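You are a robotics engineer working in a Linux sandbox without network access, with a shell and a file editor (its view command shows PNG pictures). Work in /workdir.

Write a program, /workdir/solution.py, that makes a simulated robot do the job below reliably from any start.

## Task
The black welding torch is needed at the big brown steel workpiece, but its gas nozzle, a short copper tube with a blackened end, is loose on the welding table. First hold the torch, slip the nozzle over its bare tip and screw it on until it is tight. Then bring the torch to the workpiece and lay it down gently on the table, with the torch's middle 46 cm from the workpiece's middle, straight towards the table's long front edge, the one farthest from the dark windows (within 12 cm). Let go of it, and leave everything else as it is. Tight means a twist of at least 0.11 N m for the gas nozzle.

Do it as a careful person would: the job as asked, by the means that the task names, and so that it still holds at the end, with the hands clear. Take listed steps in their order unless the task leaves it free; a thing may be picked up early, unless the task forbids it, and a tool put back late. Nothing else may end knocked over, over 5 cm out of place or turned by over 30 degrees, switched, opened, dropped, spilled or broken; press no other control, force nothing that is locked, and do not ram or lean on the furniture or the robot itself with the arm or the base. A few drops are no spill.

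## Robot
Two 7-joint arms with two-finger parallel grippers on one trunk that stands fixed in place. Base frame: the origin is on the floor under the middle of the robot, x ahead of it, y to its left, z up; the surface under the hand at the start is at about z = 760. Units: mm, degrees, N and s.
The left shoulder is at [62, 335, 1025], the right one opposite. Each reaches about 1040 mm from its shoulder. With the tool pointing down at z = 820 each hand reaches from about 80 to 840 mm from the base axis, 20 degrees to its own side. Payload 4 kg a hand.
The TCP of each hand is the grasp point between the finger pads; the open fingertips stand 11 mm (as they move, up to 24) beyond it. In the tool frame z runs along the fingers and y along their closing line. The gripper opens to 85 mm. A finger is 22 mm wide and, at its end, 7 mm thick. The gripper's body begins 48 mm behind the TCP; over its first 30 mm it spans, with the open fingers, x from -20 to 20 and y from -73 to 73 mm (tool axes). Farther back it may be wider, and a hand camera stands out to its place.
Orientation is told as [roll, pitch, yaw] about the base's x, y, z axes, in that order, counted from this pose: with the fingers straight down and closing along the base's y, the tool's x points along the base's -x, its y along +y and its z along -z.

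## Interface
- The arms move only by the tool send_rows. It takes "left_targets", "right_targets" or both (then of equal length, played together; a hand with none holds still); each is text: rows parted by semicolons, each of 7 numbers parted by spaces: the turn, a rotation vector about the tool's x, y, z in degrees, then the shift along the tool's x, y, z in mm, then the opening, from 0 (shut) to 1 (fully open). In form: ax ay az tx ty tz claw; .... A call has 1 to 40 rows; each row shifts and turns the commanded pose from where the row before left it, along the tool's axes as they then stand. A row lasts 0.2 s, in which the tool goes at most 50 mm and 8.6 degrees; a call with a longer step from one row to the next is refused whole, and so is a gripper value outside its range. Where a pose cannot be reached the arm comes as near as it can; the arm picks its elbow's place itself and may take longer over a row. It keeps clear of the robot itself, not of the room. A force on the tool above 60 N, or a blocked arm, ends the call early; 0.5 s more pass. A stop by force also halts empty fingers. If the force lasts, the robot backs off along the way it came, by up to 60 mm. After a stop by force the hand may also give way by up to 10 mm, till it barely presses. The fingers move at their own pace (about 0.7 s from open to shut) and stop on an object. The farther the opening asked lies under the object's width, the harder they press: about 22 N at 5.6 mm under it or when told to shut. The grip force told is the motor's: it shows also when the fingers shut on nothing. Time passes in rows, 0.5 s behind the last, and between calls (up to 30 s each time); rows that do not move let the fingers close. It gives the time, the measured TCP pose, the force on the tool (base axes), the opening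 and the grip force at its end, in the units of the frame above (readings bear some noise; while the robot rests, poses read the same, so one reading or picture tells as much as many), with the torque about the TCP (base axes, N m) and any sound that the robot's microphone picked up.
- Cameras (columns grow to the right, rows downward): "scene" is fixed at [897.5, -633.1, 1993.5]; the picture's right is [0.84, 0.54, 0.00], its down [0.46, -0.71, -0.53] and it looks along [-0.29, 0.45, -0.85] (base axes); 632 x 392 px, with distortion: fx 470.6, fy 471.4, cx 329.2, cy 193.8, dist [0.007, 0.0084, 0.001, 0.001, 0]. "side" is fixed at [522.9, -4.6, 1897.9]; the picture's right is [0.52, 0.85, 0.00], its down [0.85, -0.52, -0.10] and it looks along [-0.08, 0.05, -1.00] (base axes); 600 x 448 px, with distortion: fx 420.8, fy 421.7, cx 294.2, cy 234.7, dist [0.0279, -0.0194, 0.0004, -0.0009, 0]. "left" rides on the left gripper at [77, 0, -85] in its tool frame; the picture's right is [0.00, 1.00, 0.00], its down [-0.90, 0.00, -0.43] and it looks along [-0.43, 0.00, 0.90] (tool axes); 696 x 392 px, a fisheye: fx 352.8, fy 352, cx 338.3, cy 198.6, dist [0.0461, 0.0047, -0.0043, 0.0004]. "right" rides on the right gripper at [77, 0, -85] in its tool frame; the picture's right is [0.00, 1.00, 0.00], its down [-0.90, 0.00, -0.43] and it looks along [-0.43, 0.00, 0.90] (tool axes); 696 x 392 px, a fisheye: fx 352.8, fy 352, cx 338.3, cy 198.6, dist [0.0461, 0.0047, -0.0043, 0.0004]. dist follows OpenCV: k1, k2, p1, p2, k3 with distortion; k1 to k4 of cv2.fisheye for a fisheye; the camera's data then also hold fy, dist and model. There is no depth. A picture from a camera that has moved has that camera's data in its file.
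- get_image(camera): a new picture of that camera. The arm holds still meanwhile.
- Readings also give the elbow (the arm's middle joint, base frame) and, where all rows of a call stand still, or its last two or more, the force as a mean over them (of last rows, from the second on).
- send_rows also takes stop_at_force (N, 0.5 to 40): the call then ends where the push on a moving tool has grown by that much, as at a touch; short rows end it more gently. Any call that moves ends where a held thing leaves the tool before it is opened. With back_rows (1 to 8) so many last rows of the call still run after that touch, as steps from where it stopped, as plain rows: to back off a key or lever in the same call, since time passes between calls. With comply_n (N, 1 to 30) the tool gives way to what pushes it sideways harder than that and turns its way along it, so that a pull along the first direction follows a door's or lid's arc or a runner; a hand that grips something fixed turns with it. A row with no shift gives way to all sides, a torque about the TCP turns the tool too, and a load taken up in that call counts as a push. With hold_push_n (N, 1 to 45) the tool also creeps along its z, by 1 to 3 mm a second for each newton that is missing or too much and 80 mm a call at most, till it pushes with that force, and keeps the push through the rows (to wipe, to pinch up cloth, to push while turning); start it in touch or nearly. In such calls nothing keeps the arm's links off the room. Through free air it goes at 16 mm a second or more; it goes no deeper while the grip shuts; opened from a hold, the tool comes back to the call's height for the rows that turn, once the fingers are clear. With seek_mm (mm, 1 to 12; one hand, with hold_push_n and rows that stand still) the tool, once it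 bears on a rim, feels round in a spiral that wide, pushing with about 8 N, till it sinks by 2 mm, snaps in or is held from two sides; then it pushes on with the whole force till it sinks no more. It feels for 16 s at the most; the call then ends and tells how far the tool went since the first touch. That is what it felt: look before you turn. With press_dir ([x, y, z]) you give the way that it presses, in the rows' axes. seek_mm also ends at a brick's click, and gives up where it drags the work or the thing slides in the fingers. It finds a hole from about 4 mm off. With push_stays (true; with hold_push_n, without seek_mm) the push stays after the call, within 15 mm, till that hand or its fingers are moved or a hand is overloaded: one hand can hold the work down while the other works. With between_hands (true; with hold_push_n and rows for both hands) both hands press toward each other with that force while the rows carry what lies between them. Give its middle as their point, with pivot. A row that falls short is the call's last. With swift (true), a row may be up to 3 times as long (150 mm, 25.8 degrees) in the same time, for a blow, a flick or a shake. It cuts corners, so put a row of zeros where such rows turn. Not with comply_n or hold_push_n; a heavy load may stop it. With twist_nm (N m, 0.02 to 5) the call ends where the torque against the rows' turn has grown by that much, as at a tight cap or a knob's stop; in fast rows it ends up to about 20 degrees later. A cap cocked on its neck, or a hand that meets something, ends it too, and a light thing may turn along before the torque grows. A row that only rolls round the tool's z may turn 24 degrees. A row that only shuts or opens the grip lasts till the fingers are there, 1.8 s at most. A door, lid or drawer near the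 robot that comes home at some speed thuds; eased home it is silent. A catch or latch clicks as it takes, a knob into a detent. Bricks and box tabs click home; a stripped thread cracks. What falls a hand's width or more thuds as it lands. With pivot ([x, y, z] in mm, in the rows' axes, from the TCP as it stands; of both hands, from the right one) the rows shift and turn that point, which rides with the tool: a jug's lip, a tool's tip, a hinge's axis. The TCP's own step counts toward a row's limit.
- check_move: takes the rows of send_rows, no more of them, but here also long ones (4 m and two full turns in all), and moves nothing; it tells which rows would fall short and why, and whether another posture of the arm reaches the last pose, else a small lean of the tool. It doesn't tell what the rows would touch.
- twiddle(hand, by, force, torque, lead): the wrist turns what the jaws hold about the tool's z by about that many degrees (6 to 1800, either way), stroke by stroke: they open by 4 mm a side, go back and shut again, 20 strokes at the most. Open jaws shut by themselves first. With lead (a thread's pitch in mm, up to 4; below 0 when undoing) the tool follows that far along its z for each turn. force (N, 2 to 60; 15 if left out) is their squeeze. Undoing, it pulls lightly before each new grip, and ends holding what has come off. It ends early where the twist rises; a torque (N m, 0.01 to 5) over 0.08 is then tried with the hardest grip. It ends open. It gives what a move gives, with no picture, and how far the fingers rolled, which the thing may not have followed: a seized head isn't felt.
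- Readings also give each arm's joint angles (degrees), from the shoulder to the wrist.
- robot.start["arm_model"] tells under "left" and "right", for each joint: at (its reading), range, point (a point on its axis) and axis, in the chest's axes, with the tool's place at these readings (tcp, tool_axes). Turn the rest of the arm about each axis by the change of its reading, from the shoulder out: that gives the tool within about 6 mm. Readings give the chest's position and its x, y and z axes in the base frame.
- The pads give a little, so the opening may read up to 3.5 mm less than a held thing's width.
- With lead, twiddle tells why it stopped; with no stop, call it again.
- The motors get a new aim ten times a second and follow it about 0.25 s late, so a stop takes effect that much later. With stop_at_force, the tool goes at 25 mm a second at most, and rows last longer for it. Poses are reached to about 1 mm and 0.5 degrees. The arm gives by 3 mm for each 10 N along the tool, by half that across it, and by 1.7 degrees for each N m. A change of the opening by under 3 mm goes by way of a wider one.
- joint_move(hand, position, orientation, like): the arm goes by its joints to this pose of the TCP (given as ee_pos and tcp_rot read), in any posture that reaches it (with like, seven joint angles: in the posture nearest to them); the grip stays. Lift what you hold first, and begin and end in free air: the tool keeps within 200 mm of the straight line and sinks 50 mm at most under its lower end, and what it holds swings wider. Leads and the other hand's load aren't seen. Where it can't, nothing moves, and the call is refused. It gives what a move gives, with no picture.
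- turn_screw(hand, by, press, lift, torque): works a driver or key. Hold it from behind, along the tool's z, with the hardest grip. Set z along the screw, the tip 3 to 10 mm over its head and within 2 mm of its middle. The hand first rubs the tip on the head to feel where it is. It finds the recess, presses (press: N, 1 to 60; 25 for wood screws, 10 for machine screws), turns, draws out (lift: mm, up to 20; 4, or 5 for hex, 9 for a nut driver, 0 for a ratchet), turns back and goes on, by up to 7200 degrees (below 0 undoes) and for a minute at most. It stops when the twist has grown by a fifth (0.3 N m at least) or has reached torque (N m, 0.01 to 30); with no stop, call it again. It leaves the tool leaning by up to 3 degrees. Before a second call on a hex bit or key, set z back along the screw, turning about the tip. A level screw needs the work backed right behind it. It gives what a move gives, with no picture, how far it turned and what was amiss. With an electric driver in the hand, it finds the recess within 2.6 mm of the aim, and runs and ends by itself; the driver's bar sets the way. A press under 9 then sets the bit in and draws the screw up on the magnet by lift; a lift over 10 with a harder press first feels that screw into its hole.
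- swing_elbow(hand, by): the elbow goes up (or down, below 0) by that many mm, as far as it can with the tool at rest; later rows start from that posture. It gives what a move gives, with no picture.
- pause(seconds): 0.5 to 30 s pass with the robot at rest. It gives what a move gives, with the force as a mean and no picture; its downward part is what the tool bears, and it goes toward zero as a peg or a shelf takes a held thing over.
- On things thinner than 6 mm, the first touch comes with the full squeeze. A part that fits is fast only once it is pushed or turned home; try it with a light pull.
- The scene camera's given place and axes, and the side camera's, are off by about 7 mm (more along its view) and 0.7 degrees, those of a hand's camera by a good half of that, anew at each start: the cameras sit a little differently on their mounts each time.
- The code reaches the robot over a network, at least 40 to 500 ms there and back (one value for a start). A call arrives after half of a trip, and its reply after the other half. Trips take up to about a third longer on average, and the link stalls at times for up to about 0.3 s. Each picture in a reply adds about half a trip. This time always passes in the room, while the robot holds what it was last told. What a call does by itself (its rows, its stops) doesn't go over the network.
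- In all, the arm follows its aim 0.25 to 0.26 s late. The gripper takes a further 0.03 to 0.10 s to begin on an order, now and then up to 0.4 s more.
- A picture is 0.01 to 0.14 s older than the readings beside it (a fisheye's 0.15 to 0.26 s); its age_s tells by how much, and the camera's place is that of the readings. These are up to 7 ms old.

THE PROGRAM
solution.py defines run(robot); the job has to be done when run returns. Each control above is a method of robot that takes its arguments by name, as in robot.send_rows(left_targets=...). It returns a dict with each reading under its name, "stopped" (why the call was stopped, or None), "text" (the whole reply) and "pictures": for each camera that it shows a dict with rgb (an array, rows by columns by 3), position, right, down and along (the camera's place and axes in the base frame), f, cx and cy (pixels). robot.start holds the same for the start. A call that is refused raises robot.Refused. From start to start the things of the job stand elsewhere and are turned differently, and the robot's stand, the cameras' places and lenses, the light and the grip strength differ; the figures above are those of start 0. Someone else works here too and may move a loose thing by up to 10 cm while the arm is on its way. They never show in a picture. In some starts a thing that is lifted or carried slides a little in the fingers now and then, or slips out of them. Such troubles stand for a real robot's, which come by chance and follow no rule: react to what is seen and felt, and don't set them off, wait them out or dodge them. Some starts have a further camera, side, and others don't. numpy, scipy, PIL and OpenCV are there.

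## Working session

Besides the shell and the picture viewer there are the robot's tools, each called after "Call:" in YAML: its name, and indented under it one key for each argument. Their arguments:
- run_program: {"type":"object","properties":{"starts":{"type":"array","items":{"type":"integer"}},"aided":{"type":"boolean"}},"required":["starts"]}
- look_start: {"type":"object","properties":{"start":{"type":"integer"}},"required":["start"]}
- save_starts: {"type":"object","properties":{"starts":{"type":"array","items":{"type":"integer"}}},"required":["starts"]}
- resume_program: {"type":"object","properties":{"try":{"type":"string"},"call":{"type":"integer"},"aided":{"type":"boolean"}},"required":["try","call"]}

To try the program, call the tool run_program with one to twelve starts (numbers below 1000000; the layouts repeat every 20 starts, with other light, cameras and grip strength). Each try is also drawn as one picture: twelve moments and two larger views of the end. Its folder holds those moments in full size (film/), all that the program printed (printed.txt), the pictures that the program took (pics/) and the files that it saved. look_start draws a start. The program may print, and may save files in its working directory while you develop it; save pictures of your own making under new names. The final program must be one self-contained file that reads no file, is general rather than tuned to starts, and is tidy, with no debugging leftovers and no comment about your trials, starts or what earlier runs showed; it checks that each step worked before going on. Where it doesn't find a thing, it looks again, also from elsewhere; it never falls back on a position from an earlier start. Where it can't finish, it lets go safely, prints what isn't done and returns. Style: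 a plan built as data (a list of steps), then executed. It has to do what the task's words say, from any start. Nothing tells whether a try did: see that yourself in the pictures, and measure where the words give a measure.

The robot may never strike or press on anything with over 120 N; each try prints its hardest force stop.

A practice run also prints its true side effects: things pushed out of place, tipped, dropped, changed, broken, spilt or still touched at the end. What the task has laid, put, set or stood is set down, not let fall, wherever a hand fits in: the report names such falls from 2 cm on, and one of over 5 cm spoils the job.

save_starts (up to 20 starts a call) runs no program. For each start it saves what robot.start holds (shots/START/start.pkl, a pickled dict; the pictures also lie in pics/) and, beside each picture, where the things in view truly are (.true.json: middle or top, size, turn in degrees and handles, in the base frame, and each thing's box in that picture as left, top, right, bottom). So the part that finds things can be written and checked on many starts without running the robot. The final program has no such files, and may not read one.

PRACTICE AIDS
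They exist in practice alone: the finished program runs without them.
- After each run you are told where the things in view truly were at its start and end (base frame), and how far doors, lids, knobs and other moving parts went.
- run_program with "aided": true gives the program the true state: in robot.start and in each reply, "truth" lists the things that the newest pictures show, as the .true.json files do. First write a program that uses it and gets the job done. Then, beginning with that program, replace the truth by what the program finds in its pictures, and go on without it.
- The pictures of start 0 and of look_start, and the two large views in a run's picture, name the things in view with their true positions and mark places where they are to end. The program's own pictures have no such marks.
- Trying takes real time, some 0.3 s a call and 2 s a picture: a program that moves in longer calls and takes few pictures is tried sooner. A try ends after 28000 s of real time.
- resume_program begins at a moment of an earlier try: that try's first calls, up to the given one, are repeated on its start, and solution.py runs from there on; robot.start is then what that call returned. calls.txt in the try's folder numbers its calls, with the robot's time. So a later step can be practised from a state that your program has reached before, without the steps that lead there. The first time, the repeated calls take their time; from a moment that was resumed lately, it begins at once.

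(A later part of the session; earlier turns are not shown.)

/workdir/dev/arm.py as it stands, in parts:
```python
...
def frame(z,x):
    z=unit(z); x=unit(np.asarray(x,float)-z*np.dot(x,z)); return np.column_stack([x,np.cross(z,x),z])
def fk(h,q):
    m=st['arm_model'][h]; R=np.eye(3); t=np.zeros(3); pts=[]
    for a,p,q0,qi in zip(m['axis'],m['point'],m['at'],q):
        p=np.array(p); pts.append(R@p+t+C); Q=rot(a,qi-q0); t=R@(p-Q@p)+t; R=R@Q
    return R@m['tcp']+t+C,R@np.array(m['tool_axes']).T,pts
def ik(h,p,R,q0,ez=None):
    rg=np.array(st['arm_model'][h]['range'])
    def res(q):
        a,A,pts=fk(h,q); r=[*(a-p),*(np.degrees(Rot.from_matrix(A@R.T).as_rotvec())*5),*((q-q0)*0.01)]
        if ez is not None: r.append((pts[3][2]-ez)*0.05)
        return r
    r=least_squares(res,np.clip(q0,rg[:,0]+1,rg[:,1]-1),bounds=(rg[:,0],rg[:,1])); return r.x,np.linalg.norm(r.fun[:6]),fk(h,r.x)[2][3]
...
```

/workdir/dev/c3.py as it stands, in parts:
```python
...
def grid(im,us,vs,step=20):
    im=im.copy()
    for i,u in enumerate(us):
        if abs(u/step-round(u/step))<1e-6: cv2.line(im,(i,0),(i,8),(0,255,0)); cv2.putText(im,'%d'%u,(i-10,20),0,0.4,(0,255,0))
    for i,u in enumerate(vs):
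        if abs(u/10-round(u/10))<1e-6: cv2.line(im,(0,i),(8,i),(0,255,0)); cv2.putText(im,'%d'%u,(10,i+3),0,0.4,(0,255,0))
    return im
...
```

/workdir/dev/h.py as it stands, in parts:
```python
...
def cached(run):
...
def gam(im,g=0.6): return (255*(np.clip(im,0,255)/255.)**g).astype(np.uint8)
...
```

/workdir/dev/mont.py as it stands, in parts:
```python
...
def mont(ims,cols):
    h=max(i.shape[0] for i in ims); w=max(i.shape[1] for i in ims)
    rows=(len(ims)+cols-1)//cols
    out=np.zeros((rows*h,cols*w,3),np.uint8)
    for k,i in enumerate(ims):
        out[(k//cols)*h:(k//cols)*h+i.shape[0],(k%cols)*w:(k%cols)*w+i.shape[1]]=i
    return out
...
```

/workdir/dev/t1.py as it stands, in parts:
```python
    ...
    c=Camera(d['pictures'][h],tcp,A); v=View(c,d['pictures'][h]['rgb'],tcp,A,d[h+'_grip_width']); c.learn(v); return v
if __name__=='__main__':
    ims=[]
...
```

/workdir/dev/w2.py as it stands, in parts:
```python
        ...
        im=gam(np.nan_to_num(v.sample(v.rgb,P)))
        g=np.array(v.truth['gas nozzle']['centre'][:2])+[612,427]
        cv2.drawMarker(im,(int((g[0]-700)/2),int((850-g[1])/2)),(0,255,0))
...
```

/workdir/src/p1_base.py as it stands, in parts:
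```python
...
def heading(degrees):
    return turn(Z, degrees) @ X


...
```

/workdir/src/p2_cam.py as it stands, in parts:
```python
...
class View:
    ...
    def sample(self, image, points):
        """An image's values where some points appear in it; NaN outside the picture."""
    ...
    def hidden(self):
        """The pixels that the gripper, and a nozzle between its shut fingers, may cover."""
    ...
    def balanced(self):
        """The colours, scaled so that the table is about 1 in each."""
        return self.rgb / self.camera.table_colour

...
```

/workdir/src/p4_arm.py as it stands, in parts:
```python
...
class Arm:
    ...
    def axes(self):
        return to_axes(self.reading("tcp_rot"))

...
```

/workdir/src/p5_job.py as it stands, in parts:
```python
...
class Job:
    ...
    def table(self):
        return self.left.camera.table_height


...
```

View /workdir/dev/a.png

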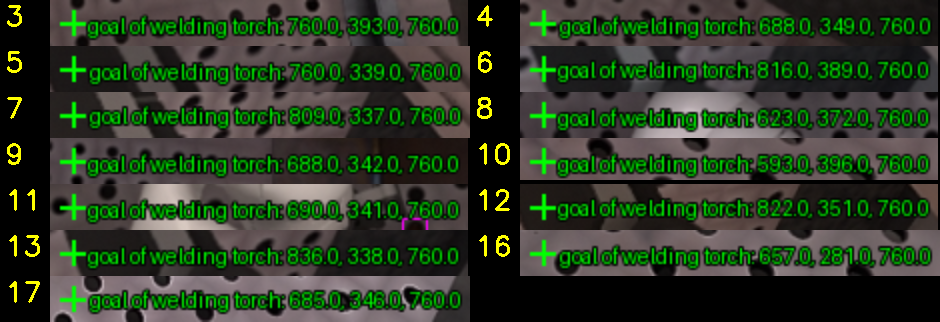

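```bash
cd /workdir && cat runs/015_start2/printed.txt | cut -c1-300; echo; grep -v "^peck\|^seat" runs/015_start1/printed.txt | cut -c1-300 | sed -n 8,60p; echo; cat runs/014_start5/printed.txt | cut -c1-250 | head -20; sed -n 18,24p runs/014_start5/log.txt | cut -c1-200;  sed -n 30,36p runs/015_start2/log.txt | cut -c1-420
```

```text
Step: find the workpiece
   # call 0 clock 0.0
   # pic 3 4.3 left G [[615.0, -287.0, 779.0]] mid [521.0, -327.0, 771.0] noz [550.0, -30.0, 793.0] 0
   # pic 6 7.9 left G [[615.0, -287.0, 779.0]] mid [521.0, -327.0, 771.0] noz [550.0, -30.0, 793.0] 0
   # pic 9 15.5 left G [[615.0, -287.0, 779.0]] mid [521.0, -327.0, 771.0] noz [550.0, -30.0, 793.0] 0
Step: take the nozzle
   # call 9 clock 15.5
   # pic 12 26.3 left G [[615.0, -287.0, 779.0]] mid [521.0, -327.0, 771.0] noz [550.0, -30.0, 793.0] 0
   # pic 15 32.7 left G [[615.0, -287.0, 779.0]] mid [521.0, -327.0, 771.0] noz [550.0, -30.0, 793.0] 0
nozzle at [550.  -30.5 760.1]
   # pic 19 40.6 left G [[615.0, -287.0, 779.0]] mid [521.0, -327.0, 771.0] noz [549.0, -30.0, 793.0] 0 noz in left [-1.11 -0.29  8.6 ]
   # pic 22 44.7 left G [[615.0, -287.0, 779.0]] mid [521.0, -327.0, 771.0] noz [550.0, -31.0, 911.0] 0 noz in left [-1.01 -0.4   9.  ]
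Step: hold the torch
   # call 23 clock 52.1
   # pic 26 60.5 right G [[615.0, -287.0, 779.0]] mid [521.0, -327.0, 771.0] noz [467.0, 185.0, 1017.0] 92 noz in left [-3.96  0.15  8.2 ]
torch at [ 616.2 -286.6  778.9], bearing -134.8
   # pic 29 65.4 right G [[615.0, -287.0, 779.0]] mid [521.0, -327.0, 771.0] noz [467.0, 185.0, 1017.0] 92 noz in left [-3.96  0.15  8.1 ] torch in right [19.46 -1.03 44.87] ex [-1.   -0.02  0.01] ey [ 0.   -0.98  0.2 ]
torch at [ 616.5 -285.5  778.9], bearing -135.0
   # 32 74.8 send_rows right ['stopped in row 8 (right hand): the held thing left the tool; the commanded pose is now the measured one']
Trouble: the right hand lost what it held
   # calib left [-3.14 -1.36  0.16 -0.19 -0.06  0.12] [596.32  54.71  -0.1  760.12]
   # calib right [ 6.82  2.2  -6.7  -0.39  0.31 -0.1 ] [596.23  54.94  -0.07 760.36]

   # pic 12 22.8 left G [[615.0, -237.0, 779.0]] mid [521.0, -277.0, 771.0] noz [550.0, 20.0, 793.0] 0
   # pic 15 28.2 left G [[615.0, -237.0, 779.0]] mid [521.0, -277.0, 771.0] noz [550.0, 20.0, 793.0] 0
nozzle at [549.8  19.7 760. ]
   # pic 19 34.8 left G [[615.0, -237.0, 779.0]] mid [521.0, -277.0, 771.0] noz [551.0, 20.0, 793.0] 0 noz in left [1.23 0.04 8.4 ]
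   # pic 22 37.8 left G [[615.0, -237.0, 779.0]] mid [521.0, -277.0, 771.0] noz [550.0, 18.0, 910.0] 0 noz in left [ 1.53 -0.46  8.3 ]
Step: hold the torch
   # call 23 clock 44.5
   # pic 26 52.5 right G [[615.0, -237.0, 779.0]] mid [521.0, -277.0, 771.0] noz [470.0, 184.0, 1019.0] 92 noz in left [-0.28 -0.44  8.7 ]
torch at [ 616.4 -236.3  778.7], bearing -134.8
   # pic 29 56.1 right G [[615.0, -237.0, 779.0]] mid [521.0, -277.0, 771.0] noz [470.0, 184.0, 1019.0] 92 noz in left [-0.28 -0.44  8.7 ] torch in right [16.96 -0.26 44.46] ex [-1.   -0.02  0.  ] ey [-0.   -0.98  0.2 ]
torch at [ 617.  -235.5  778.7], bearing -135.0
load [ 0.85 -1.67 -9.85]
Step: slip the nozzle over the tip
   # call 34 clock 69.8
expected Part(origin=array([469.91, -79.19, 999.2 ]), axis=array([-0.01,  0.99,  0.1 ]))
   # pic 37 72.1 left G [[621.0, -272.0, 995.0]] mid [582.0, -178.0, 1000.0] noz [465.0, 93.0, 1017.0] 85 noz in left [-0.34 -0.2   9.1 ] torch in right [15.18 -0.19  4.95] ex [-1.   -0.02  0.01] ey [-0.   -0.98  0.2 ]
   # pic 40 76.7 left G [[621.0, -272.0, 995.0]] mid [582.0, -178.0, 1000.0] noz [468.0, 93.0, 1017.0] 82 noz in left [-0.61 -0.61  8.54] torch in right [15.18 -0.19  4.95] ex [-1.   -0.02  0.01] ey [-0.   -0.98  0.2 ]
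tip Part(origin=array([470.92, -76.01, 999.55]), axis=array([-0.01,  1.  ,  0.09]))
   # pic 43 81.5 left G [[621.0, -272.0, 995.0]] mid [582.0, -178.0, 1000.0] noz [471.0, 66.0, 1013.0] 84 noz in left [-0.15 -0.43  8.69] torch in right [15.18 -0.19  4.95] ex [-1.   -0.02  0.01] ey [-0.   -0.98  0.2 ]
tip Part(origin=array([471.21, -75.13, 999.26]), axis=array([-0.  ,  1.  ,  0.09]))
   # pic 46 86.1 left G [[621.0, -272.0, 995.0]] mid [582.0, -178.0, 1000.0] noz [472.0, 66.0, 1011.0] 86 noz in left [-0.07  0.06  8.64] torch in right [15.18 -0.19  4.95] ex [-1.   -0.02  0.01] ey [-0.   -0.98  0.2 ]
tip Part(origin=array([471.1 , -75.7 , 999.33]), axis=array([-0.  ,  1.  ,  0.08]))
start -190 [-0.44  1.85 -2.62] [-0.1   0.24  0.03]
start -90 [ 0.14  0.57 -2.09] [ 0.08  0.01 -0.  ]
pull -4.361567073942243
back -4.571115253927699
Step: screw the nozzle tight
   # call 63 clock 118.4
   # 64 157.4 twiddle left ['fingers rolled: 315.0', 'strokes: 5', 'stopped: the twist at the wrist rose to the torque asked for']
turned 515.0 the twist at the wrist rose to the torque asked for
   # pic 66 158.5 left G [[622.0, -274.0, 994.0]] mid [583.0, -179.0, 999.0] noz [473.0, -42.0, 1000.0] 84 noz in left [1.94 1.58 9.22] torch in right [16.08  0.22  5.18] ex [-1.   -0.02  0.01] ey [-0.   -0.98  0.2 ]
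   # pic 71 163.2 left G [[621.0, -274.0, 994.0]] mid [583.0, -179.0, 999.0] noz [473.0, -42.0, 1000.0] 84 torch in right [15.38  0.73  4.96] ex [-1.   -0.03  0.01] ey [-0.   -0.98  0.2 ]
Step: pass the torch to the left hand
   # call 71 clock 163.2
carried [  0.64  -3.75 -11.48] [ 0.08 -0.03 -0.03]
   # pic 76 173.5 right G [[592.0, 12.0, 988.0]] mid [571.0, 112.0, 982.0] noz [487.0, 266.0, 980.0] 97 torch in right [16.1  -0.31  9.33] ex [-1.   -0.03 -0.01] ey [-0.   -0.98  0.18]
low [ 1.1   0.22 -7.45] [ 0.17 -0.21 -0.34]
   # 79 179.7 send_rows right ["stopped in row 9 (right hand): the force on the tool changed by as much as was asked; the commanded pose now lies on the row's line, as far along as the tool got"]
down [ 0.11 -0.66 -4.36] [ 0.14 -0.41 -0.52]
   # pic 84 184.4 right G [[590.0, 13.0, 779.0]] mid [567.0, 113.0, 774.0] noz [480.0, 265.0, 772.0] 95
torch at [590.1  13.1 778.7], bearing 125.5
Step: lay the torch down at the workpiece
   # call 85 clock 189.7
   # pic 88 194.9 left G [[590.0, 13.0, 779.0]] mid [567.0, 113.0, 774.0] noz [480.0, 265.0, 772.0] 95
torch at [590.   13.  778.9], bearing 125.5
   # pic 91 199.1 left G [[590.0, 13.0, 779.0]] mid [567.0, 113.0, 774.0] noz [480.0, 265.0, 772.0] 95 torch in left [17.91 -0.33 45.07] ex [-1.   -0.03  0.01] ey [ 0.   -0.99  0.12]
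torch at [590.6  12.4 778.9], bearing 125.1
lift [  0.55  -2.41 -10.07] [ 0.06  0.13 -0.12]
   # pic 97 209.3 left G [[589.0, 12.0, 820.0]] mid [566.0, 111.0, 805.0] noz [480.0, 262.0, 786.0] 101 torch in left [18.63  0.36  2.73] ex [-1.   -0.02  0.09] ey [ 0.   -0.99  0.17]
lift [  0.55  -2.74 -10.28] [-0.    0.06 -0.04]
   # pic 101 213.7 left G [[592.0, 14.0, 862.0]] mid [569.0, 113.0, 846.0] noz [483.0, 264.0, 828.0] 101 torch in left [18.54 -0.23  1.9 ] ex [-0.99 -0.02  0.1 ] ey [ 0.   -0.99  0.17]
lift [  0.64  -3.53 -10.82] [ 0.06  0.   -0.06]
   # pic 105 218.0 left G [[591.0, 12.0, 901.0]] mid [569.0, 111.0, 886.0] noz [482.0, 262.0, 867.0] 100 torch in left [18.48  0.19  2.27] ex [-1.   -0.02  0.09] ey [ 0.01 -0.99  0.17]

Step: find the workpiece
   # call 0 clock 0.0
   # pic 3 3.9 left G [[615.0, -237.0, 779.0]] mid [521.0, -277.0, 771.0] noz [550.0, 20.0, 793.0] 0
   # pic 6 6.9 left G [[615.0, -237.0, 779.0]] mid [521.0, -277.0, 771.0] noz [550.0, 20.0, 793.0] 0
   # pic 9 14.1 left G [[615.0, -237.0, 779.0]] mid [521.0, -277.0, 771.0] noz [550.0, 20.0, 793.0] 0
Step: take the nozzle
   # call 9 clock 14.1
   # pic 12 23.4 left G [[615.0, -237.0, 779.0]] mid [521.0, -277.0, 771.0] noz [550.0, 20.0, 793.0] 0
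   # pic 15 29.4 left G [[615.0, -237.0, 779.0]] mid [521.0, -277.0, 771.0] noz [550.0, 20.0, 793.0] 0
nozzle at [550.   19.6 760.2]
   # pic 19 36.9 left G [[615.0, -237.0, 779.0]] mid [521.0, -277.0, 771.0] noz [551.0, 20.0, 793.0] 0 noz in left [0.03 0.41 8.3 ]
Trouble: the left hand lost what it held
   # calib left [-1.52 -0.   -3.55  0.62 -0.3  -0.03] [494.59 104.84  -0.09 760.15]
   # calib right [ 3.47  0.9  -5.72  0.16 -0.08  0.06] [494.49 104.7   -0.11 760.02]
18 36.9 pause left p[551.4, 20.0, 801.3] r[-0.1, -0.2, 90.0] F[-0.15, -0.22, 0.52] T[0.0, -0.04, -0.03] w22.8,85.4 J[12.1, 58.2, -42.3, 73.8, 40.2, 63.0, 31.3] E[410.0, 262.9, 1250.3] []
19 36.9 get_image left p[551.4, 20.0, 801.3] r[-0.1, -0.2, 90.0] F[-0.15, -0.22, 0.52] T[0.0, -0.04, -0.03] w22.8,85.4 J[12.1, 58.2, -42.3, 73.8, 40.2, 63.0, 31.3] E[410.0, 262.9, 1250.3] []
20 39.1 send_rows left p[549.3, 20.5, 921.0] r[-0.3, 0.0, 90.0] F[-0.15, -0.22, 0.52] T[-0.03, 0.05, 0.03] w0.1,85.4 J[11.4, 50.1, -46.6, 66.6, 35.1, 76.7, 35.3] E[376.1, 274.3, 1299.6] []
30 70.6 send_rows right p[603.0, -300.4, 783.1] r[-0.1, -0.1, -135.0] F[-0.11, 0.05, -0.12] T[-0.03, -0.01, -0.02] w21.3,85.2 J[-15.1, 53.4, -33.2, 83.6, 33.2, 53.2, 17.3] E[382.2, -426.2, 1279.2] []
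31 72.4 send_rows right p[602.7, -300.1, 784.0] r[-0.2, -0.1, -134.9] F[-0.75, 0.76, -0.08] T[-0.05, 0.08, -0.05] w21.3,37.4 J[-15.2, 53.3, -33.3, 83.6, 33.1, 53.3, 17.4] E[382.2, -426.2, 1279.2] []
32 74.8 send_rows right p[603.0, -299.6, 943.2] r[0.6, 0.2, -135.1] F[-0.75, 0.76, -0.08] T[0.09, -0.08, -0.04] w21.3,0.0 J[-16.8, 41.7, -38.5, 73.9, 26.1, 72.6, 22.8] E[322.9, -417.8, 1343.8] ['stopped in row 8 (right hand): the held thing left the tool; the commanded pose is now the measured one']
```

```bash
cd /workdir && cat > dev/n1.py <<'E'
from h import *
ims=[]
for r in ['015_start0','015_start1']:
    V=cached(r)
    for n in (19,22,37,40,43,46):
        ims.append(cv2.resize(gam(V[n].rgb[150:392,280:400]),None,fx=2,fy=2,interpolation=cv2.INTER_CUBIC))
cv2.imwrite('/workdir/dev/a.png',mont(ims,6)[:,:,::-1])
E
cd dev && python3 n1.py
```

```text
(no output)
```

View /workdir/dev/a.png

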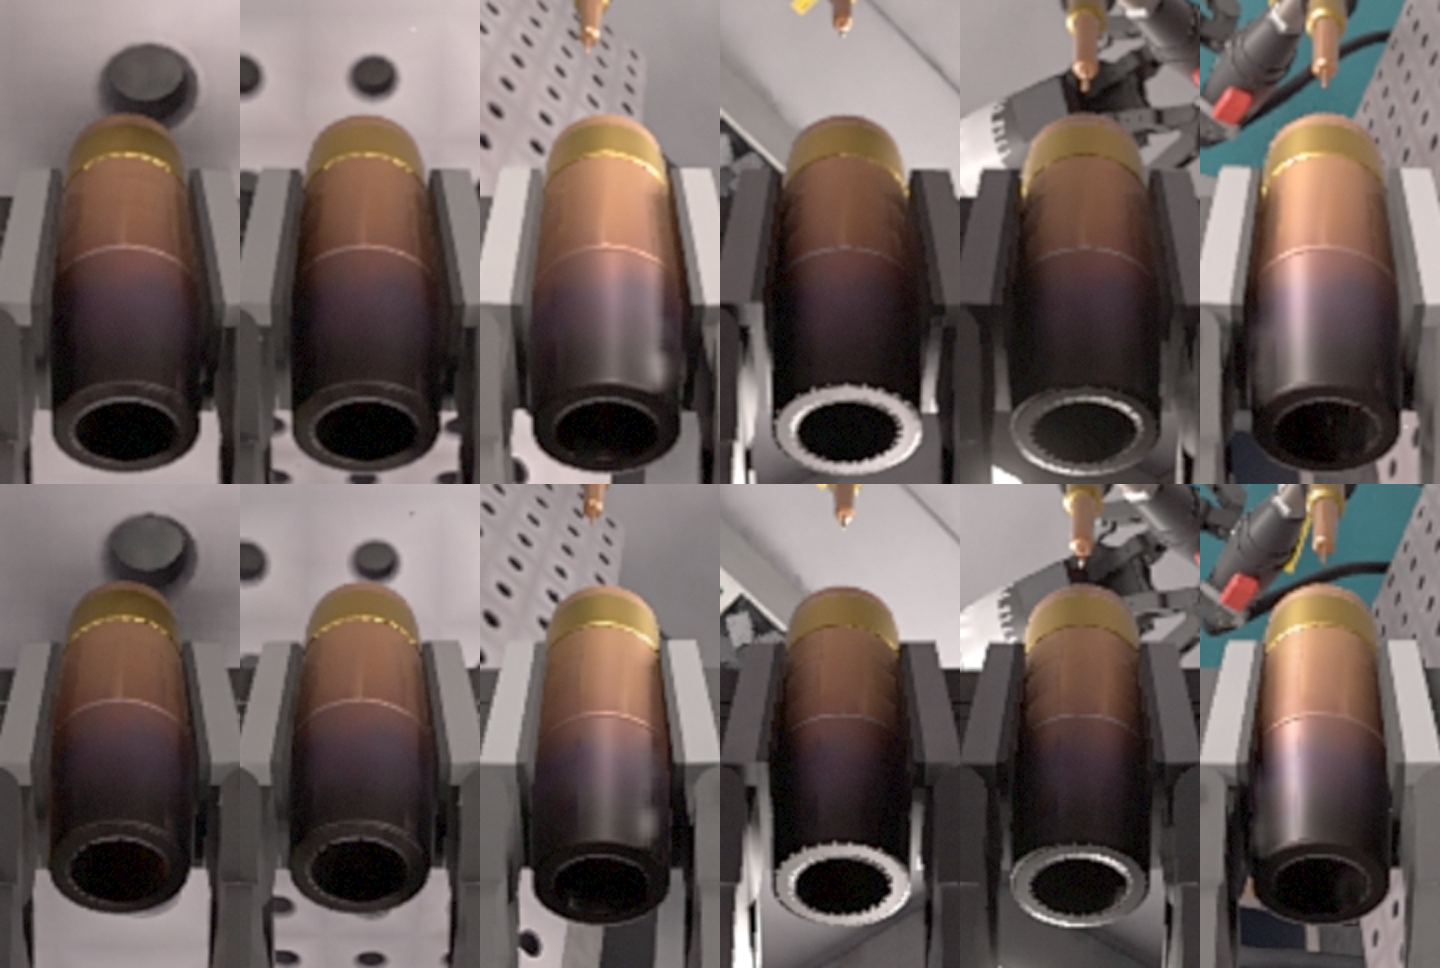

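```bash
cd /workdir && cat > dev/n2.py <<'E'
from h import *
from scipy.optimize import minimize
# (from mouth, radius, is a bright line, on the end face)
RINGS=[(0.3,11.2,0,0),(15,11.4,1,0),(41.5,11.3,1,0),(66,9.0,0,1),(66,6.25,0,1)]
def edge_maps(view,s):
    light=cv2.GaussianBlur(np.log(view.rgb+6),(0,0),s)
    steps=np.sqrt((cv2.Sobel(light,-1,1,0)**2+cv2.Sobel(light,-1,0,1)**2).sum(-1))/8*s
    lines=np.maximum(-cv2.Sobel(light.mean(-1),-1,0,2)/4*s*s,0)
    return np.tanh(steps/0.25),np.tanh(lines/0.1)
def score(view,maps,origin,axes,rings=RINGS,parts=False):
    # origin (n,3), axes (n,3,3): z from mouth to end, x toward camera
    out=[]
    for s,r,line,face in rings:
        a=np.radians(np.linspace(-180,180,48,endpoint=False) if face else np.linspace(-60,60,25))
        loc=np.c_[r*np.cos(a),r*np.sin(a),np.full(len(a),s)]
        P=origin[:,None]+np.einsum('nij,kj->nki',axes,loc)
        out.append(np.nan_to_num(view.sample(maps[line],P)).mean(-1))
    return np.array(out) if parts else sum(out)
def pose(view,vals):
    vals=np.atleast_2d(vals)
    R=Rotation.from_rotvec(np.radians(vals[:,3:4])*Y).as_matrix()@np.diag([1,-1,-1.])
    o=vals[:,:3]-R[:,:,2]*41
    return view.tcp+o@view.axes.T, view.axes@R
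def fit(view,rings=RINGS):
    g=np.array(np.meshgrid(np.arange(-8,8.1,.75),[-1,0,1],np.arange(-8,8.1,.75),np.arange(-9,9.1,1.5))).reshape(4,-1).T
    m=edge_maps(view,1.6)
    sc=np.concatenate([score(view,m,*pose(view,g[i:i+8000]),rings) for i in range(0,len(g),8000)])
    v=g[sc.argmax()]
    m=edge_maps(view,1.0)
    for step in (0.5,0.25,0.12):
        g=v+np.array(np.meshgrid(*[np.arange(-3,4)]*4)).reshape(4,-1).T*step*[1,.5,1,1.5]
        sc=score(view,m,*pose(view,g),rings); v=g[sc.argmax()]
    return v,score(view,m,*pose(view,v),rings,True).ravel()
if __name__=='__main__':
  for r in ['015_start0','015_start1','015_start2','014_start5']:
    V=cached(r)
    for n in (19,22,37,40,43,46):
        if n not in V: continue
        t=time.time(); v=V[n]; x,sc=fit(v); o,A=pose(v,x)
        tr=v.axes.T@(np.array(v.truth['gas nozzle']['centre'])-v.tcp)
        print(r,n,x,'mouth',v.axes.T@(o[0]-v.tcp),'centre',v.axes.T@(o[0]+33*A[0][:,2]-v.tcp),'true',tr,sc,'%.1f'%(time.time()-t))
E
cd dev && python3 n2.py
```

```text
015_start0 19 [-0.51  0.5   0.14  0.2 ] mouth [-0.37  0.5  41.14] centre [-0.48  0.5   8.14] true [-0.6  -0.07  8.1 ] [0.71 0.51 0.63 0.84 0.97] 1.5
015_start0 22 [-0.88  0.5   0.63  0.2 ] mouth [-0.74  0.5  41.63] centre [-0.85  0.5   8.63] true [-0.7  -0.09  7.9 ] [0.88 0.5  0.64 0.82 0.96] 1.4
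015_start0 37 [-0.38  0.69  0.01  0.2 ] mouth [-0.24  0.68 41.01] centre [-0.35  0.68  8.01] true [-0.45 -0.56  8.53] [0.67 0.42 0.45 0.83 0.82] 1.5
015_start0 40 [-0.74  0.62  0.11  0.36] mouth [-0.48  0.63 41.11] centre [-0.69  0.62  8.11] true [ 0.03 -0.15  7.96] [0.9  0.21 0.47 0.92 1.  ] 1.4
015_start0 43 [ 0.    0.32 -0.5   1.3 ] mouth [ 0.93  0.32 40.49] centre [0.18 0.31 7.5 ] true [-0.59 -0.1   8.7 ] [0.76 0.2  0.48 0.73 0.89] 1.4
015_start0 46 [-0.5   0.38  0.25  0.55] mouth [-0.1   0.38 41.25] centre [-0.42  0.37  8.25] true [-0.29  0.24  8.46] [0.8  0.27 0.46 0.85 0.77] 1.5
015_start1 19 [1.38 0.32 0.74 0.55] mouth [ 1.78  0.31 41.74] centre [1.46 0.31 8.74] true [1.23 0.04 8.4 ] [0.73 0.57 0.63 0.77 0.85] 1.4
015_start1 22 [1.63 0.32 0.37 0.  ] mouth [ 1.63  0.31 41.37] centre [1.63 0.31 8.37] true [ 1.53 -0.46  8.3 ] [0.79 0.59 0.62 0.8  0.93] 1.3
015_start1 37 [-0.24  0.56  0.11  2.43] mouth [ 1.5   0.56 41.07] centre [0.1  0.56 8.1 ] true [-0.34 -0.2   9.1 ] [0.75 0.43 0.44 0.81 0.71] 1.4
015_start1 40 [-1.38  0.69  1.38  3.38] mouth [ 1.03  0.69 42.31] centre [-0.91  0.69  9.37] true [-0.61 -0.61  8.54] [0.9  0.13 0.48 0.87 1.  ] 1.3
015_start1 43 [-0.37  0.31  0.24  4.11] mouth [ 2.57  0.31 41.13] centre [0.2  0.31 8.22] true [-0.15 -0.43  8.69] [0.78 0.23 0.47 0.78 0.94] 1.3
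015_start1 46 [ 7.38  0.88 -4.51  7.3 ] mouth [12.59  0.87 36.16] centre [8.4  0.87 3.43] true [-0.07  0.06  8.64] [0.69 0.61 0.04 0.84 0.67] 1.3
015_start2 19 [-1.38  0.38  1.63  0.57] mouth [-0.97  0.37 42.63] centre [-1.3   0.37  9.63] true [-1.11 -0.29  8.6 ] [0.75 0.33 0.52 0.8  0.94] 1.4
015_start2 22 [-0.62  0.25  0.74 -0.2 ] mouth [-0.76  0.25 41.74] centre [-0.65  0.25  8.74] true [-1.01 -0.4   9.  ] [0.89 0.23 0.52 0.84 0.96] 1.5
014_start5 19 [-0.13  0.38  0.38  0.55] mouth [ 0.27  0.37 41.38] centre [-0.05  0.38  8.38] true [0.03 0.41 8.3 ] [0.68 0.56 0.61 0.79 0.87] 1.4
```

```bash
cd /workdir && cat > dev/n3.py <<'E'
from n2 import *
import n2
def edge_maps(view,s):
    r,g,b=np.moveaxis(cv2.GaussianBlur(np.log(view.rgb+8),(0,0),s),-1,0)
    light=np.dstack([r+g+b,6*(r-g),3*(r-b)])/3
    steps=np.sqrt((cv2.Sobel(light,-1,1,0)**2+cv2.Sobel(light,-1,0,1)**2).sum(-1))/8*s
    lines=np.maximum(-cv2.Sobel(light[...,0],-1,0,2)/4*s*s,0)
    return steps/(steps+0.12),lines/(lines+0.06)
n2.edge_maps=edge_maps
Vs={r:cached(r) for r in ['015_start0','015_start1','015_start2','014_start5']}
# profile along the axis
v=Vs['015_start0'][19]
import matplotlib; matplotlib.use('Agg'); import matplotlib.pyplot as plt
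fig,ax=plt.subplots(3,1,figsize=(14,11))
for n in (19,22,37,40,43,46):
    v=Vs['015_start0'][n]; m=edge_maps(v,1.0); S=np.arange(-4,70,0.2); o,A=pose(v,np.array([-0.5,0.5,0.2,0.2]))
    for k in (0,1): ax[k].plot(S,score(v,m,o,A,[(s,np.interp(s,[41,66],[11.3,9.0]),k,0) for s in S],True).ravel(),label=n)
    Rr=np.arange(4,12,0.1); ax[2].plot(Rr,score(v,m,o,A,[(66,r,0,1) for r in Rr],True).ravel())
ax[0].legend(); [a.grid() for a in ax]; plt.tight_layout(); plt.savefig('a.png')
E
cd dev && python3 n3.py
```

```text
Traceback (most recent call last):
  File "/workdir/dev/n3.py", line 13, in <module>
    import matplotlib; matplotlib.use('Agg'); import matplotlib.pyplot as plt
    ^^^^^^^^^^^^^^^^^
ModuleNotFoundError: No module named 'matplotlib'
```

View /workdir/dev/a.png

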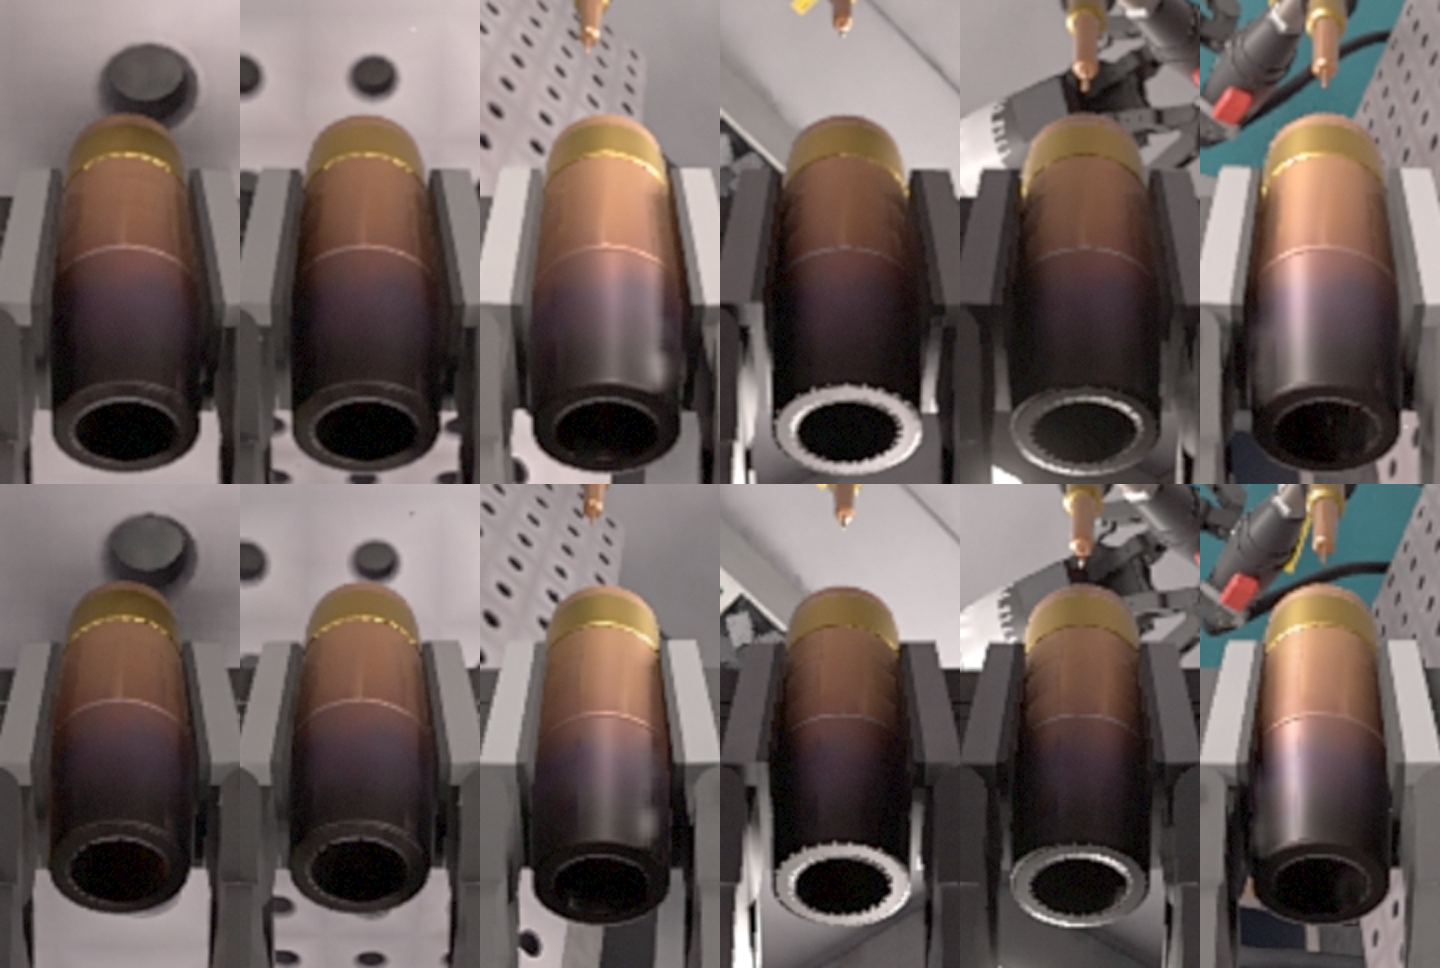

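```bash
cd /workdir && cat > dev/plot.py <<'E'
import numpy as np,cv2
COL=[(255,0,0),(0,160,0),(0,0,255),(200,120,0),(160,0,160),(0,150,150),(0,0,0),(120,120,120)]
def plot(x,ys,w=1300,h=260,tick=5,lo=0,hi=1):
    im=np.full((h,w,3),255,np.uint8); fx=lambda x_:(x_-x[0])/(x[-1]-x[0])*(w-1)
    for t in np.arange(np.ceil(x[0]/tick)*tick,x[-1],tick): cv2.line(im,(int(fx(t)),0),(int(fx(t)),h),(220,220,220)); cv2.putText(im,'%g'%t,(int(fx(t)),12),0,0.4,(0,0,0))
    for k,y in enumerate(ys): cv2.polylines(im,[np.int32(np.c_[fx(x),(h-1)*(1-(np.array(y)-lo)/(hi-lo))])],False,COL[k%8],1,16)
    return im
E
cat > dev/n3.py <<'E'
from n2 import *
import n2
from plot import plot
def edge_maps(view,s):
    r,g,b=np.moveaxis(cv2.GaussianBlur(np.log(view.rgb+8),(0,0),s),-1,0)
    light=np.dstack([r+g+b,6*(r-g),3*(r-b)])/3
    steps=np.sqrt((cv2.Sobel(light,-1,1,0)**2+cv2.Sobel(light,-1,0,1)**2).sum(-1))/8*s
    lines=np.maximum(-cv2.Sobel(light[...,0],-1,0,2)/4*s*s,0)
    return steps/(steps+0.12),lines/(lines+0.06)
n2.edge_maps=edge_maps
Vs={r:cached(r) for r in ['015_start0','015_start1','015_start2','014_start5']}
if __name__=='__main__':
  P=[[],[],[],[]]
  for n in (19,22,37,40,43,46):
    v=Vs['015_start0'][n]; m=edge_maps(v,1.0); S=np.arange(-4,70,0.2); o,A=pose(v,np.array([-0.5,0.5,0.2,0.2]))
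    for k in (0,1): P[k].append(score(v,m,o,A,[(s,np.interp(s,[41,66],[11.3,9.0]),k,0) for s in S],True).ravel())
    Rr=np.arange(4,12,0.1); P[2].append(score(v,m,o,A,[(66,r,0,1) for r in Rr],True).ravel())
  cv2.imwrite('a.png',np.vstack([plot(S,P[0]),plot(S,P[1]),plot(Rr,P[2],tick=0.5)]))
E
cd dev && python3 n3.py
```

```text
(no output)
```

View /workdir/dev/a.png

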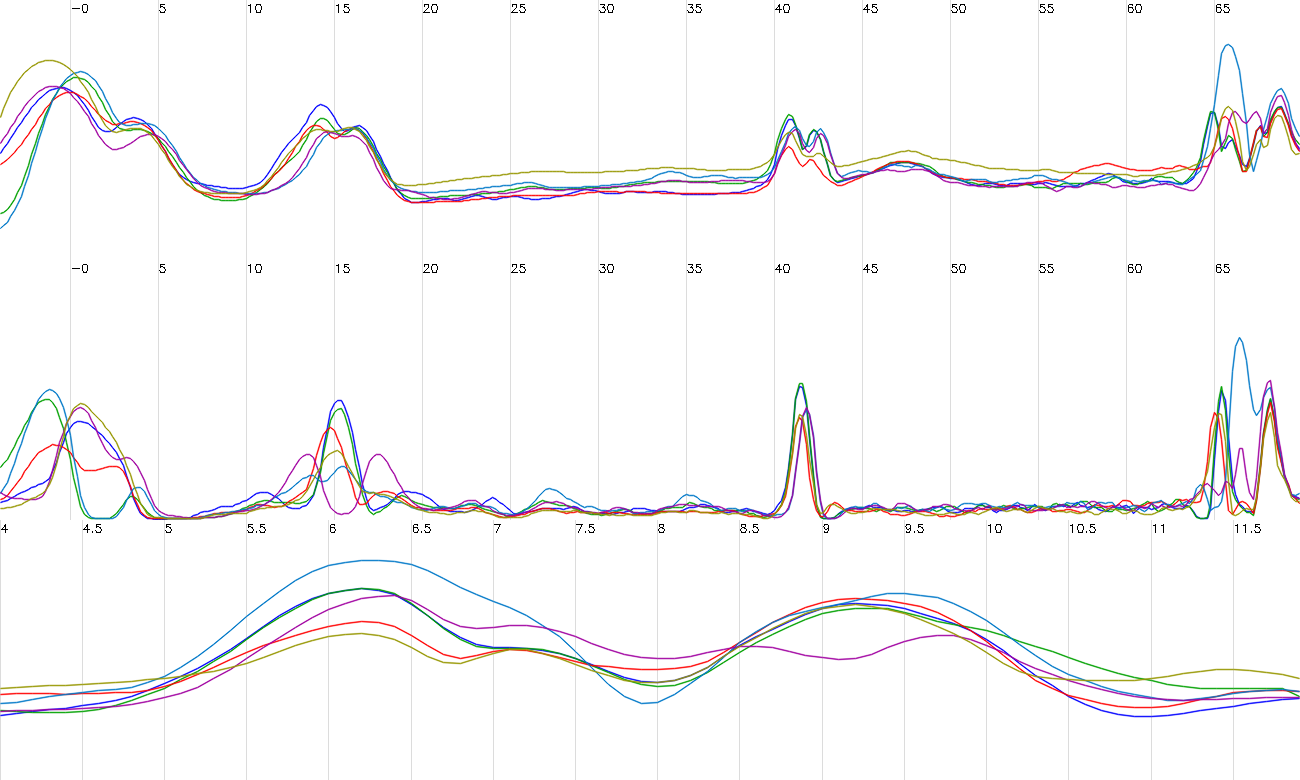

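```bash
cd /workdir && cat > dev/n4.py <<'E'
from n3 import *
R=[(-0.3,11.3,0,0),(3.8,11.4,0,0),(15,11.4,0,0),(41.5,11.3,1,0),(66,9.3,0,1),(66,6.2,0,1)]
for r,V in Vs.items():
    for n in (19,22,37,40,43,46):
        if n not in V: continue
        t=time.time(); v=V[n]; x,sc=fit(v,R); o,A=pose(v,x)
        tr=v.axes.T@(np.array(v.truth['gas nozzle']['centre'])-v.tcp)
        print(r,n,x,'mouth',v.axes.T@(o[0]-v.tcp),'centre',v.axes.T@(o[0]+33*A[0][:,2]-v.tcp),'true',tr,sc,'%.1f'%(time.time()-t))
E
cd dev && python3 n4.py
```

```text
015_start0 19 [-0.5   0.43  0.25  0.55] mouth [-0.1   0.44 41.25] centre [-0.42  0.44  8.25] true [-0.6  -0.07  8.1 ] [0.66 0.54 0.59 0.52 0.68 0.74] 1.7
015_start0 22 [-0.49  0.43  0.11  0.18] mouth [-0.36  0.44 41.11] centre [-0.46  0.43  8.11] true [-0.7  -0.09  7.9 ] [0.69 0.5  0.51 0.53 0.66 0.74] 1.7
015_start0 37 [-0.38  0.62  0.13  0.38] mouth [-0.11  0.63 41.13] centre [-0.33  0.63  8.13] true [-0.45 -0.56  8.53] [0.64 0.53 0.49 0.4  0.69 0.61] 1.6
015_start0 40 [-0.74  0.5   0.11 -0.02] mouth [-0.75  0.5  41.11] centre [-0.74  0.5   8.11] true [ 0.03 -0.15  7.96] [0.72 0.52 0.5  0.42 0.71 0.85] 1.7
015_start0 43 [-0.25  0.38 -0.38  0.18] mouth [-0.12  0.37 40.62] centre [-0.22  0.38  7.62] true [-0.59 -0.1   8.7 ] [0.65 0.46 0.49 0.42 0.59 0.72] 1.7
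015_start0 46 [-0.76  0.32  0.64  0.95] mouth [-0.08  0.31 41.63] centre [-0.63  0.31  8.64] true [-0.29  0.24  8.46] [0.77 0.5  0.51 0.43 0.67 0.56] 1.6
015_start1 19 [1.5  0.25 0.75 0.75] mouth [ 2.04  0.25 41.75] centre [1.6  0.25 8.75] true [1.23 0.04 8.4 ] [0.65 0.61 0.6  0.53 0.66 0.64] 1.8
015_start1 22 [1.5  0.31 0.75 0.75] mouth [ 2.04  0.31 41.75] centre [1.6  0.31 8.75] true [ 1.53 -0.46  8.3 ] [0.66 0.56 0.54 0.52 0.65 0.68] 1.7
015_start1 37 [-0.88  0.56  1.13  3.  ] mouth [ 1.27  0.56 42.07] centre [-0.46  0.56  9.12] true [-0.34 -0.2   9.1 ] [0.65 0.53 0.5  0.4  0.69 0.52] 1.7
015_start1 40 [-0.99  0.5   0.61  2.43] mouth [ 0.75  0.5  41.57] centre [-0.65  0.5   8.6 ] true [-0.61 -0.61  8.54] [0.73 0.52 0.5  0.42 0.69 0.84] 1.6
015_start1 43 [-0.87  0.25  0.49  2.62] mouth [ 1.01  0.25 41.45] centre [-0.5   0.25  8.48] true [-0.15 -0.43  8.69] [0.65 0.49 0.49 0.42 0.65 0.79] 1.7
015_start1 46 [-1.    0.19  1.75  4.88] mouth [ 2.48  0.19 42.6 ] centre [-0.32  0.19  9.72] true [-0.07  0.06  8.64] [0.77 0.72 0.46 0.41 0.65 0.53] 1.6
015_start2 19 [-1.11  0.31  1.36  0.73] mouth [-0.58  0.31 42.36] centre [-1.01  0.31  9.36] true [-1.11 -0.29  8.6 ] [0.66 0.52 0.52 0.45 0.66 0.7 ] 1.7
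015_start2 22 [-1.01  0.25  1.26  0.2 ] mouth [-0.87  0.25 42.26] centre [-0.98  0.25  9.26] true [-1.01 -0.4   9.  ] [0.66 0.52 0.45 0.45 0.65 0.71] 1.6
014_start5 19 [-0.01  0.31  0.39  0.77] mouth [ 0.54  0.31 41.39] centre [0.1  0.31 8.39] true [0.03 0.41 8.3 ] [0.64 0.57 0.6  0.51 0.67 0.63] 1.5
```

```bash
cd /workdir && cat > dev/w4.py <<'E'
from h import *
PLATE_WIDTH,PLATE_FRONT=390,165
def find_workpiece(view,show=False):
    cell=10
    back=heading(view.camera.grid[2]); side=np.cross(Z,back)
    plane=(np.arange(500,1800,cell)[:,None,None]*back+np.arange(-600,1100,cell)[:,None]*side+(view.camera.table_height+10)*Z)
    warmth=np.where(view.hidden(),np.nan,cv2.blur(view.warmth(),(5,5)))
    warm=view.sample(warmth,plane)
    light=view.sample(np.where(view.hidden(),np.nan,cv2.blur(np.log(view.balanced()[...,2]+0.05),(5,5))),plane)
    def mean(image,near,far,right,left):
        kernel=np.zeros((61,61),np.float32); kernel[30+near//cell:30+far//cell+1,30+right//cell:30+left//cell+1]=1
        total,count=(cv2.filter2D(np.float32(v),-1,kernel,borderType=cv2.BORDER_CONSTANT) for v in (np.nan_to_num(image),~np.isnan(image)))
        return np.where(count>0.3*kernel.sum(),total/np.maximum(count,1),np.nan)
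    web=mean(warm,20,120,-190,190); plate=mean(warm,-160,-20,-190,190); table=mean(warm,-260,-170,-190,190)
    flank=(mean(warm,-160,40,-270,-200)+mean(warm,-160,40,200,270))/2
    whole=mean(warm,-160,40,-190,190)
    edge=mean(light,-220,-170,-190,190)-mean(light,-160,-110,-190,190)
    sc=np.nan_to_num((web-plate)+(whole-flank)+0.2*edge,nan=-1)
    i=np.unravel_index(sc.argmax(),sc.shape)
    if show: print('   ',np.array([sc[i],web[i],plate[i],table[i],flank[i],whole[i],edge[i]]).round(3).tolist())
    return plane[i],sc
if __name__=='__main__':
  G={0:(652,397),1:(841,341),2:(735,381),5:(760,339)}
  ims=[]
  for r in ['014_start5','015_start0','015_start1','015_start2']:
    V=cached(r)
    for n in (3,6,9,'left','right'):
        p,sc=find_workpiece(V[n],True); print(r,n,p[:2]-[460,0]-G[int(r[-1])]); ims.append(cv2.resize(np.uint8(np.clip(sc*1000,0,255)),None,fx=1.5,fy=1.5)[...,None].repeat(3,-1))
  cv2.imwrite('a.png',mont(ims,5))
E
cd dev && python3 w4.py; cat > k1.py <<'E'
from arm import *
for b in (-90,-60,-45,-30):
    h=np.array([np.cos(np.radians(b)),np.sin(np.radians(b)),0])
    A=frame(h*np.cos(np.radians(25))-np.array([0,0,1])*np.sin(np.radians(25)),[0,0,1])
    for z in (797,900):
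      for spot in ([520,90],[580,90]):
        q,e,el=ik('left',np.array([*spot,z]),A,np.array([-15,45,-8,110,-78,84,150.]),1280)
        print(b,z,spot,q,round(e,1),el,fk('left',q)[2][5])
E
python3 k1.py
```

```text
    [0.2280000001192093, 0.017999999225139618, 0.003000000026077032, 0.009999999776482582, -0.03500000014901161, 0.010999999940395355, 0.8309999704360962]
014_start5 3 [ -90.61 -710.87]
    [0.21699999272823334, 0.13199999928474426, 0.125, 0.041999999433755875, 0.03999999910593033, 0.12700000405311584, 0.6200000047683716]
014_start5 6 [190.71  88.66]
    [-1.0, nan, nan, nan, nan, nan, nan]
014_start5 9 [-720.99 -939.83]
    [0.07000000029802322, -0.0010000000474974513, 0.023000000044703484, 0.0010000000474974513, -0.00800000037997961, 0.017999999225139618, 0.33899998664855957]
014_start5 left [-520.18 -450.16]
    [0.06700000166893005, 0.008999999612569809, 0.01899999938905239, 0.008999999612569809, 0.007000000216066837, 0.01899999938905239, 0.32499998807907104]
014_start5 right [-520.23 -480.16]
    [0.2150000035762787, 0.13899999856948853, 0.12800000607967377, 0.050999999046325684, 0.029999999329447746, 0.13099999725818634, 0.5149999856948853]
015_start0 3 [178.35  52.  ]
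    [0.23399999737739563, 0.12600000202655792, 0.10100000351667404, 0.039000000804662704, 0.01899999938905239, 0.10700000077486038, 0.5979999899864197]
015_start0 6 [178.39 102.  ]
    [-1.0, nan, nan, nan, nan, nan, nan]
015_start0 9 [-612.46 -997.39]
    [0.04899999871850014, 0.010999999940395355, -0.004999999888241291, -0.0020000000949949026, -0.003000000026077032, -0.003000000026077032, 0.16699999570846558]
015_start0 left [-362.03 -437.58]
    [0.014000000432133675, -0.0020000000949949026, 0.003000000026077032, nan, -0.004000000189989805, 0.003000000026077032, 0.05700000002980232]
015_start0 right [-432.23 -697.53]
    [0.2280000001192093, 0.017999999225139618, 0.003000000026077032, 0.014999999664723873, -0.03200000151991844, 0.010999999940395355, 0.847000002861023]
015_start1 3 [-171.26 -711.78]
    [0.2529999911785126, 0.13199999928474426, 0.12300000339746475, 0.04399999976158142, 0.00800000037997961, 0.125, 0.6330000162124634]
015_start1 6 [189.3   87.97]
    [-1.0, nan, nan, nan, nan, nan, nan]
015_start1 9 [-801.42 -941.35]
    [0.07400000095367432, 0.0020000000949949026, 0.027000000700354576, 0.006000000052154064, -0.004000000189989805, 0.02199999988079071, 0.36500000953674316]
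015_start1 left [-601.08 -451.49]
    [0.0689999982714653, -0.004000000189989805, 0.014000000432133675, 0.0020000000949949026, -0.0020000000949949026, 0.010999999940395355, 0.36800000071525574]
015_start1 right [-601.08 -451.49]
    [0.20999999344348907, 0.125, 0.11599999666213989, 0.04399999976158142, 0.024000000208616257, 0.11800000071525574, 0.5320000052452087]
015_start2 3 [175.73  56.73]
    [0.2070000022649765, 0.125, 0.11500000208616257, 0.0430000014603138, 0.04399999976158142, 0.11800000071525574, 0.6159999966621399]
015_start2 6 [185.75  66.71]
    [-1.0, nan, nan, nan, nan, nan, nan]
015_start2 9 [-696.   -981.83]
    [0.06199999898672104, 0.0010000000474974513, 0.013000000268220901, 0.006000000052154064, 0.0020000000949949026, 0.010999999940395355, 0.32199999690055847]
015_start2 left [-495.23 -522.16]
    [0.0689999982714653, -0.010999999940395355, 0.006000000052154064, -0.004999999888241291, -0.00800000037997961, 0.003000000026077032, 0.3790000081062317]
015_start2 right [-495.25 -532.16]
-90 797 [520, 90] [ -4.2  61.1   1.4 101.7 -78.   68.7 161.6] 0.2 [ 426.6  362.6 1228.2] [519.8 370.5 927.9]
-90 797 [580, 90] [ -3.7  64.2   1.5  88.9 -75.1  70.9 151.5] 0.2 [ 437.3  359.6 1208.1] [579.8 370.5 928. ]
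-90 900 [520, 90] [-24.4  52.8 -30.1 102.9 -57.1  51.7 140. ] 0.0 [ 360.7  473.3 1281.7] [ 519.9  370.6 1030.7]
-90 900 [580, 90] [ -7.3  52.5  -4.6  90.7 -68.5  70.1 140.2] 0.0 [ 390.   377.9 1281.2] [ 579.9  370.6 1030.7]
-60 797 [520, 90] [  17.8   62.    24.2  129.  -123.    87.4  175. ] 0.4 [ 416.3  221.7 1220.1] [379.9 332.8 928.2]
-60 797 [580, 90] [   2.1   58.9    3.6  117.6 -118.2   66.   175. ] 0.1 [ 420.3  322.4 1241.6] [439.7 332.9 927.9]
-60 900 [520, 90] [  34.5   51.8   50.6  132.3 -116.    94.9  155.4] 0.0 [ 338.9  147.4 1281.4] [ 379.7  332.9 1030.7]
-60 900 [580, 90] [ -24.3   49.7  -34.2  118.9 -112.3   35.1  175. ] 0.1 [ 347.4  467.  1299.8] [ 439.8  333.  1030.7]
-45 797 [520, 90] [  25.2   63.7   20.7  138.4 -146.3   91.9  175. ] 0.4 [ 404.2  174.3 1209.6] [321.8 288.2 928.3]
-45 797 [580, 90] [  16.9   59.7   12.6  127.9 -143.2   77.   175. ] 0.2 [ 409.7  229.5 1235.7] [381.6 288.3 928. ]
-45 900 [520, 90] [  45.    51.8   52.1  142.3 -135.2   91.2  151.1] 0.0 [ 300.9   99.5 1281.3] [ 321.6  288.3 1030.7]
-45 900 [580, 90] [  42.2   51.8   50.3  131.4 -134.    84.   145.3] 0.0 [ 311.9  111.7 1281.3] [ 381.6  288.3 1030.7]
-30 797 [520, 90] [  30.7   63.9    7.7  142.5 -174.6   91.6  175. ] 0.4 [ 387.7  141.7 1209.1] [277.2 230.  928.2]
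-30 797 [580, 90] [  25.9   60.2    8.   133.  -169.6   78.9  175. ] 0.2 [ 390.9  175.  1232.9] [337.1 230.1 928. ]
-30 900 [520, 90] [  30.3   40.3    8.   145.  -172.    70.2  175. ] 4.8 [ 297.9  196.9 1345.1] [ 282.   228.3 1032.6]
-30 900 [580, 90] [  55.6   51.8   51.7  136.9 -154.4   73.3  139.8] 0.0 [ 254.4   59.  1281.2] [ 337.   230.2 1030.7]
```

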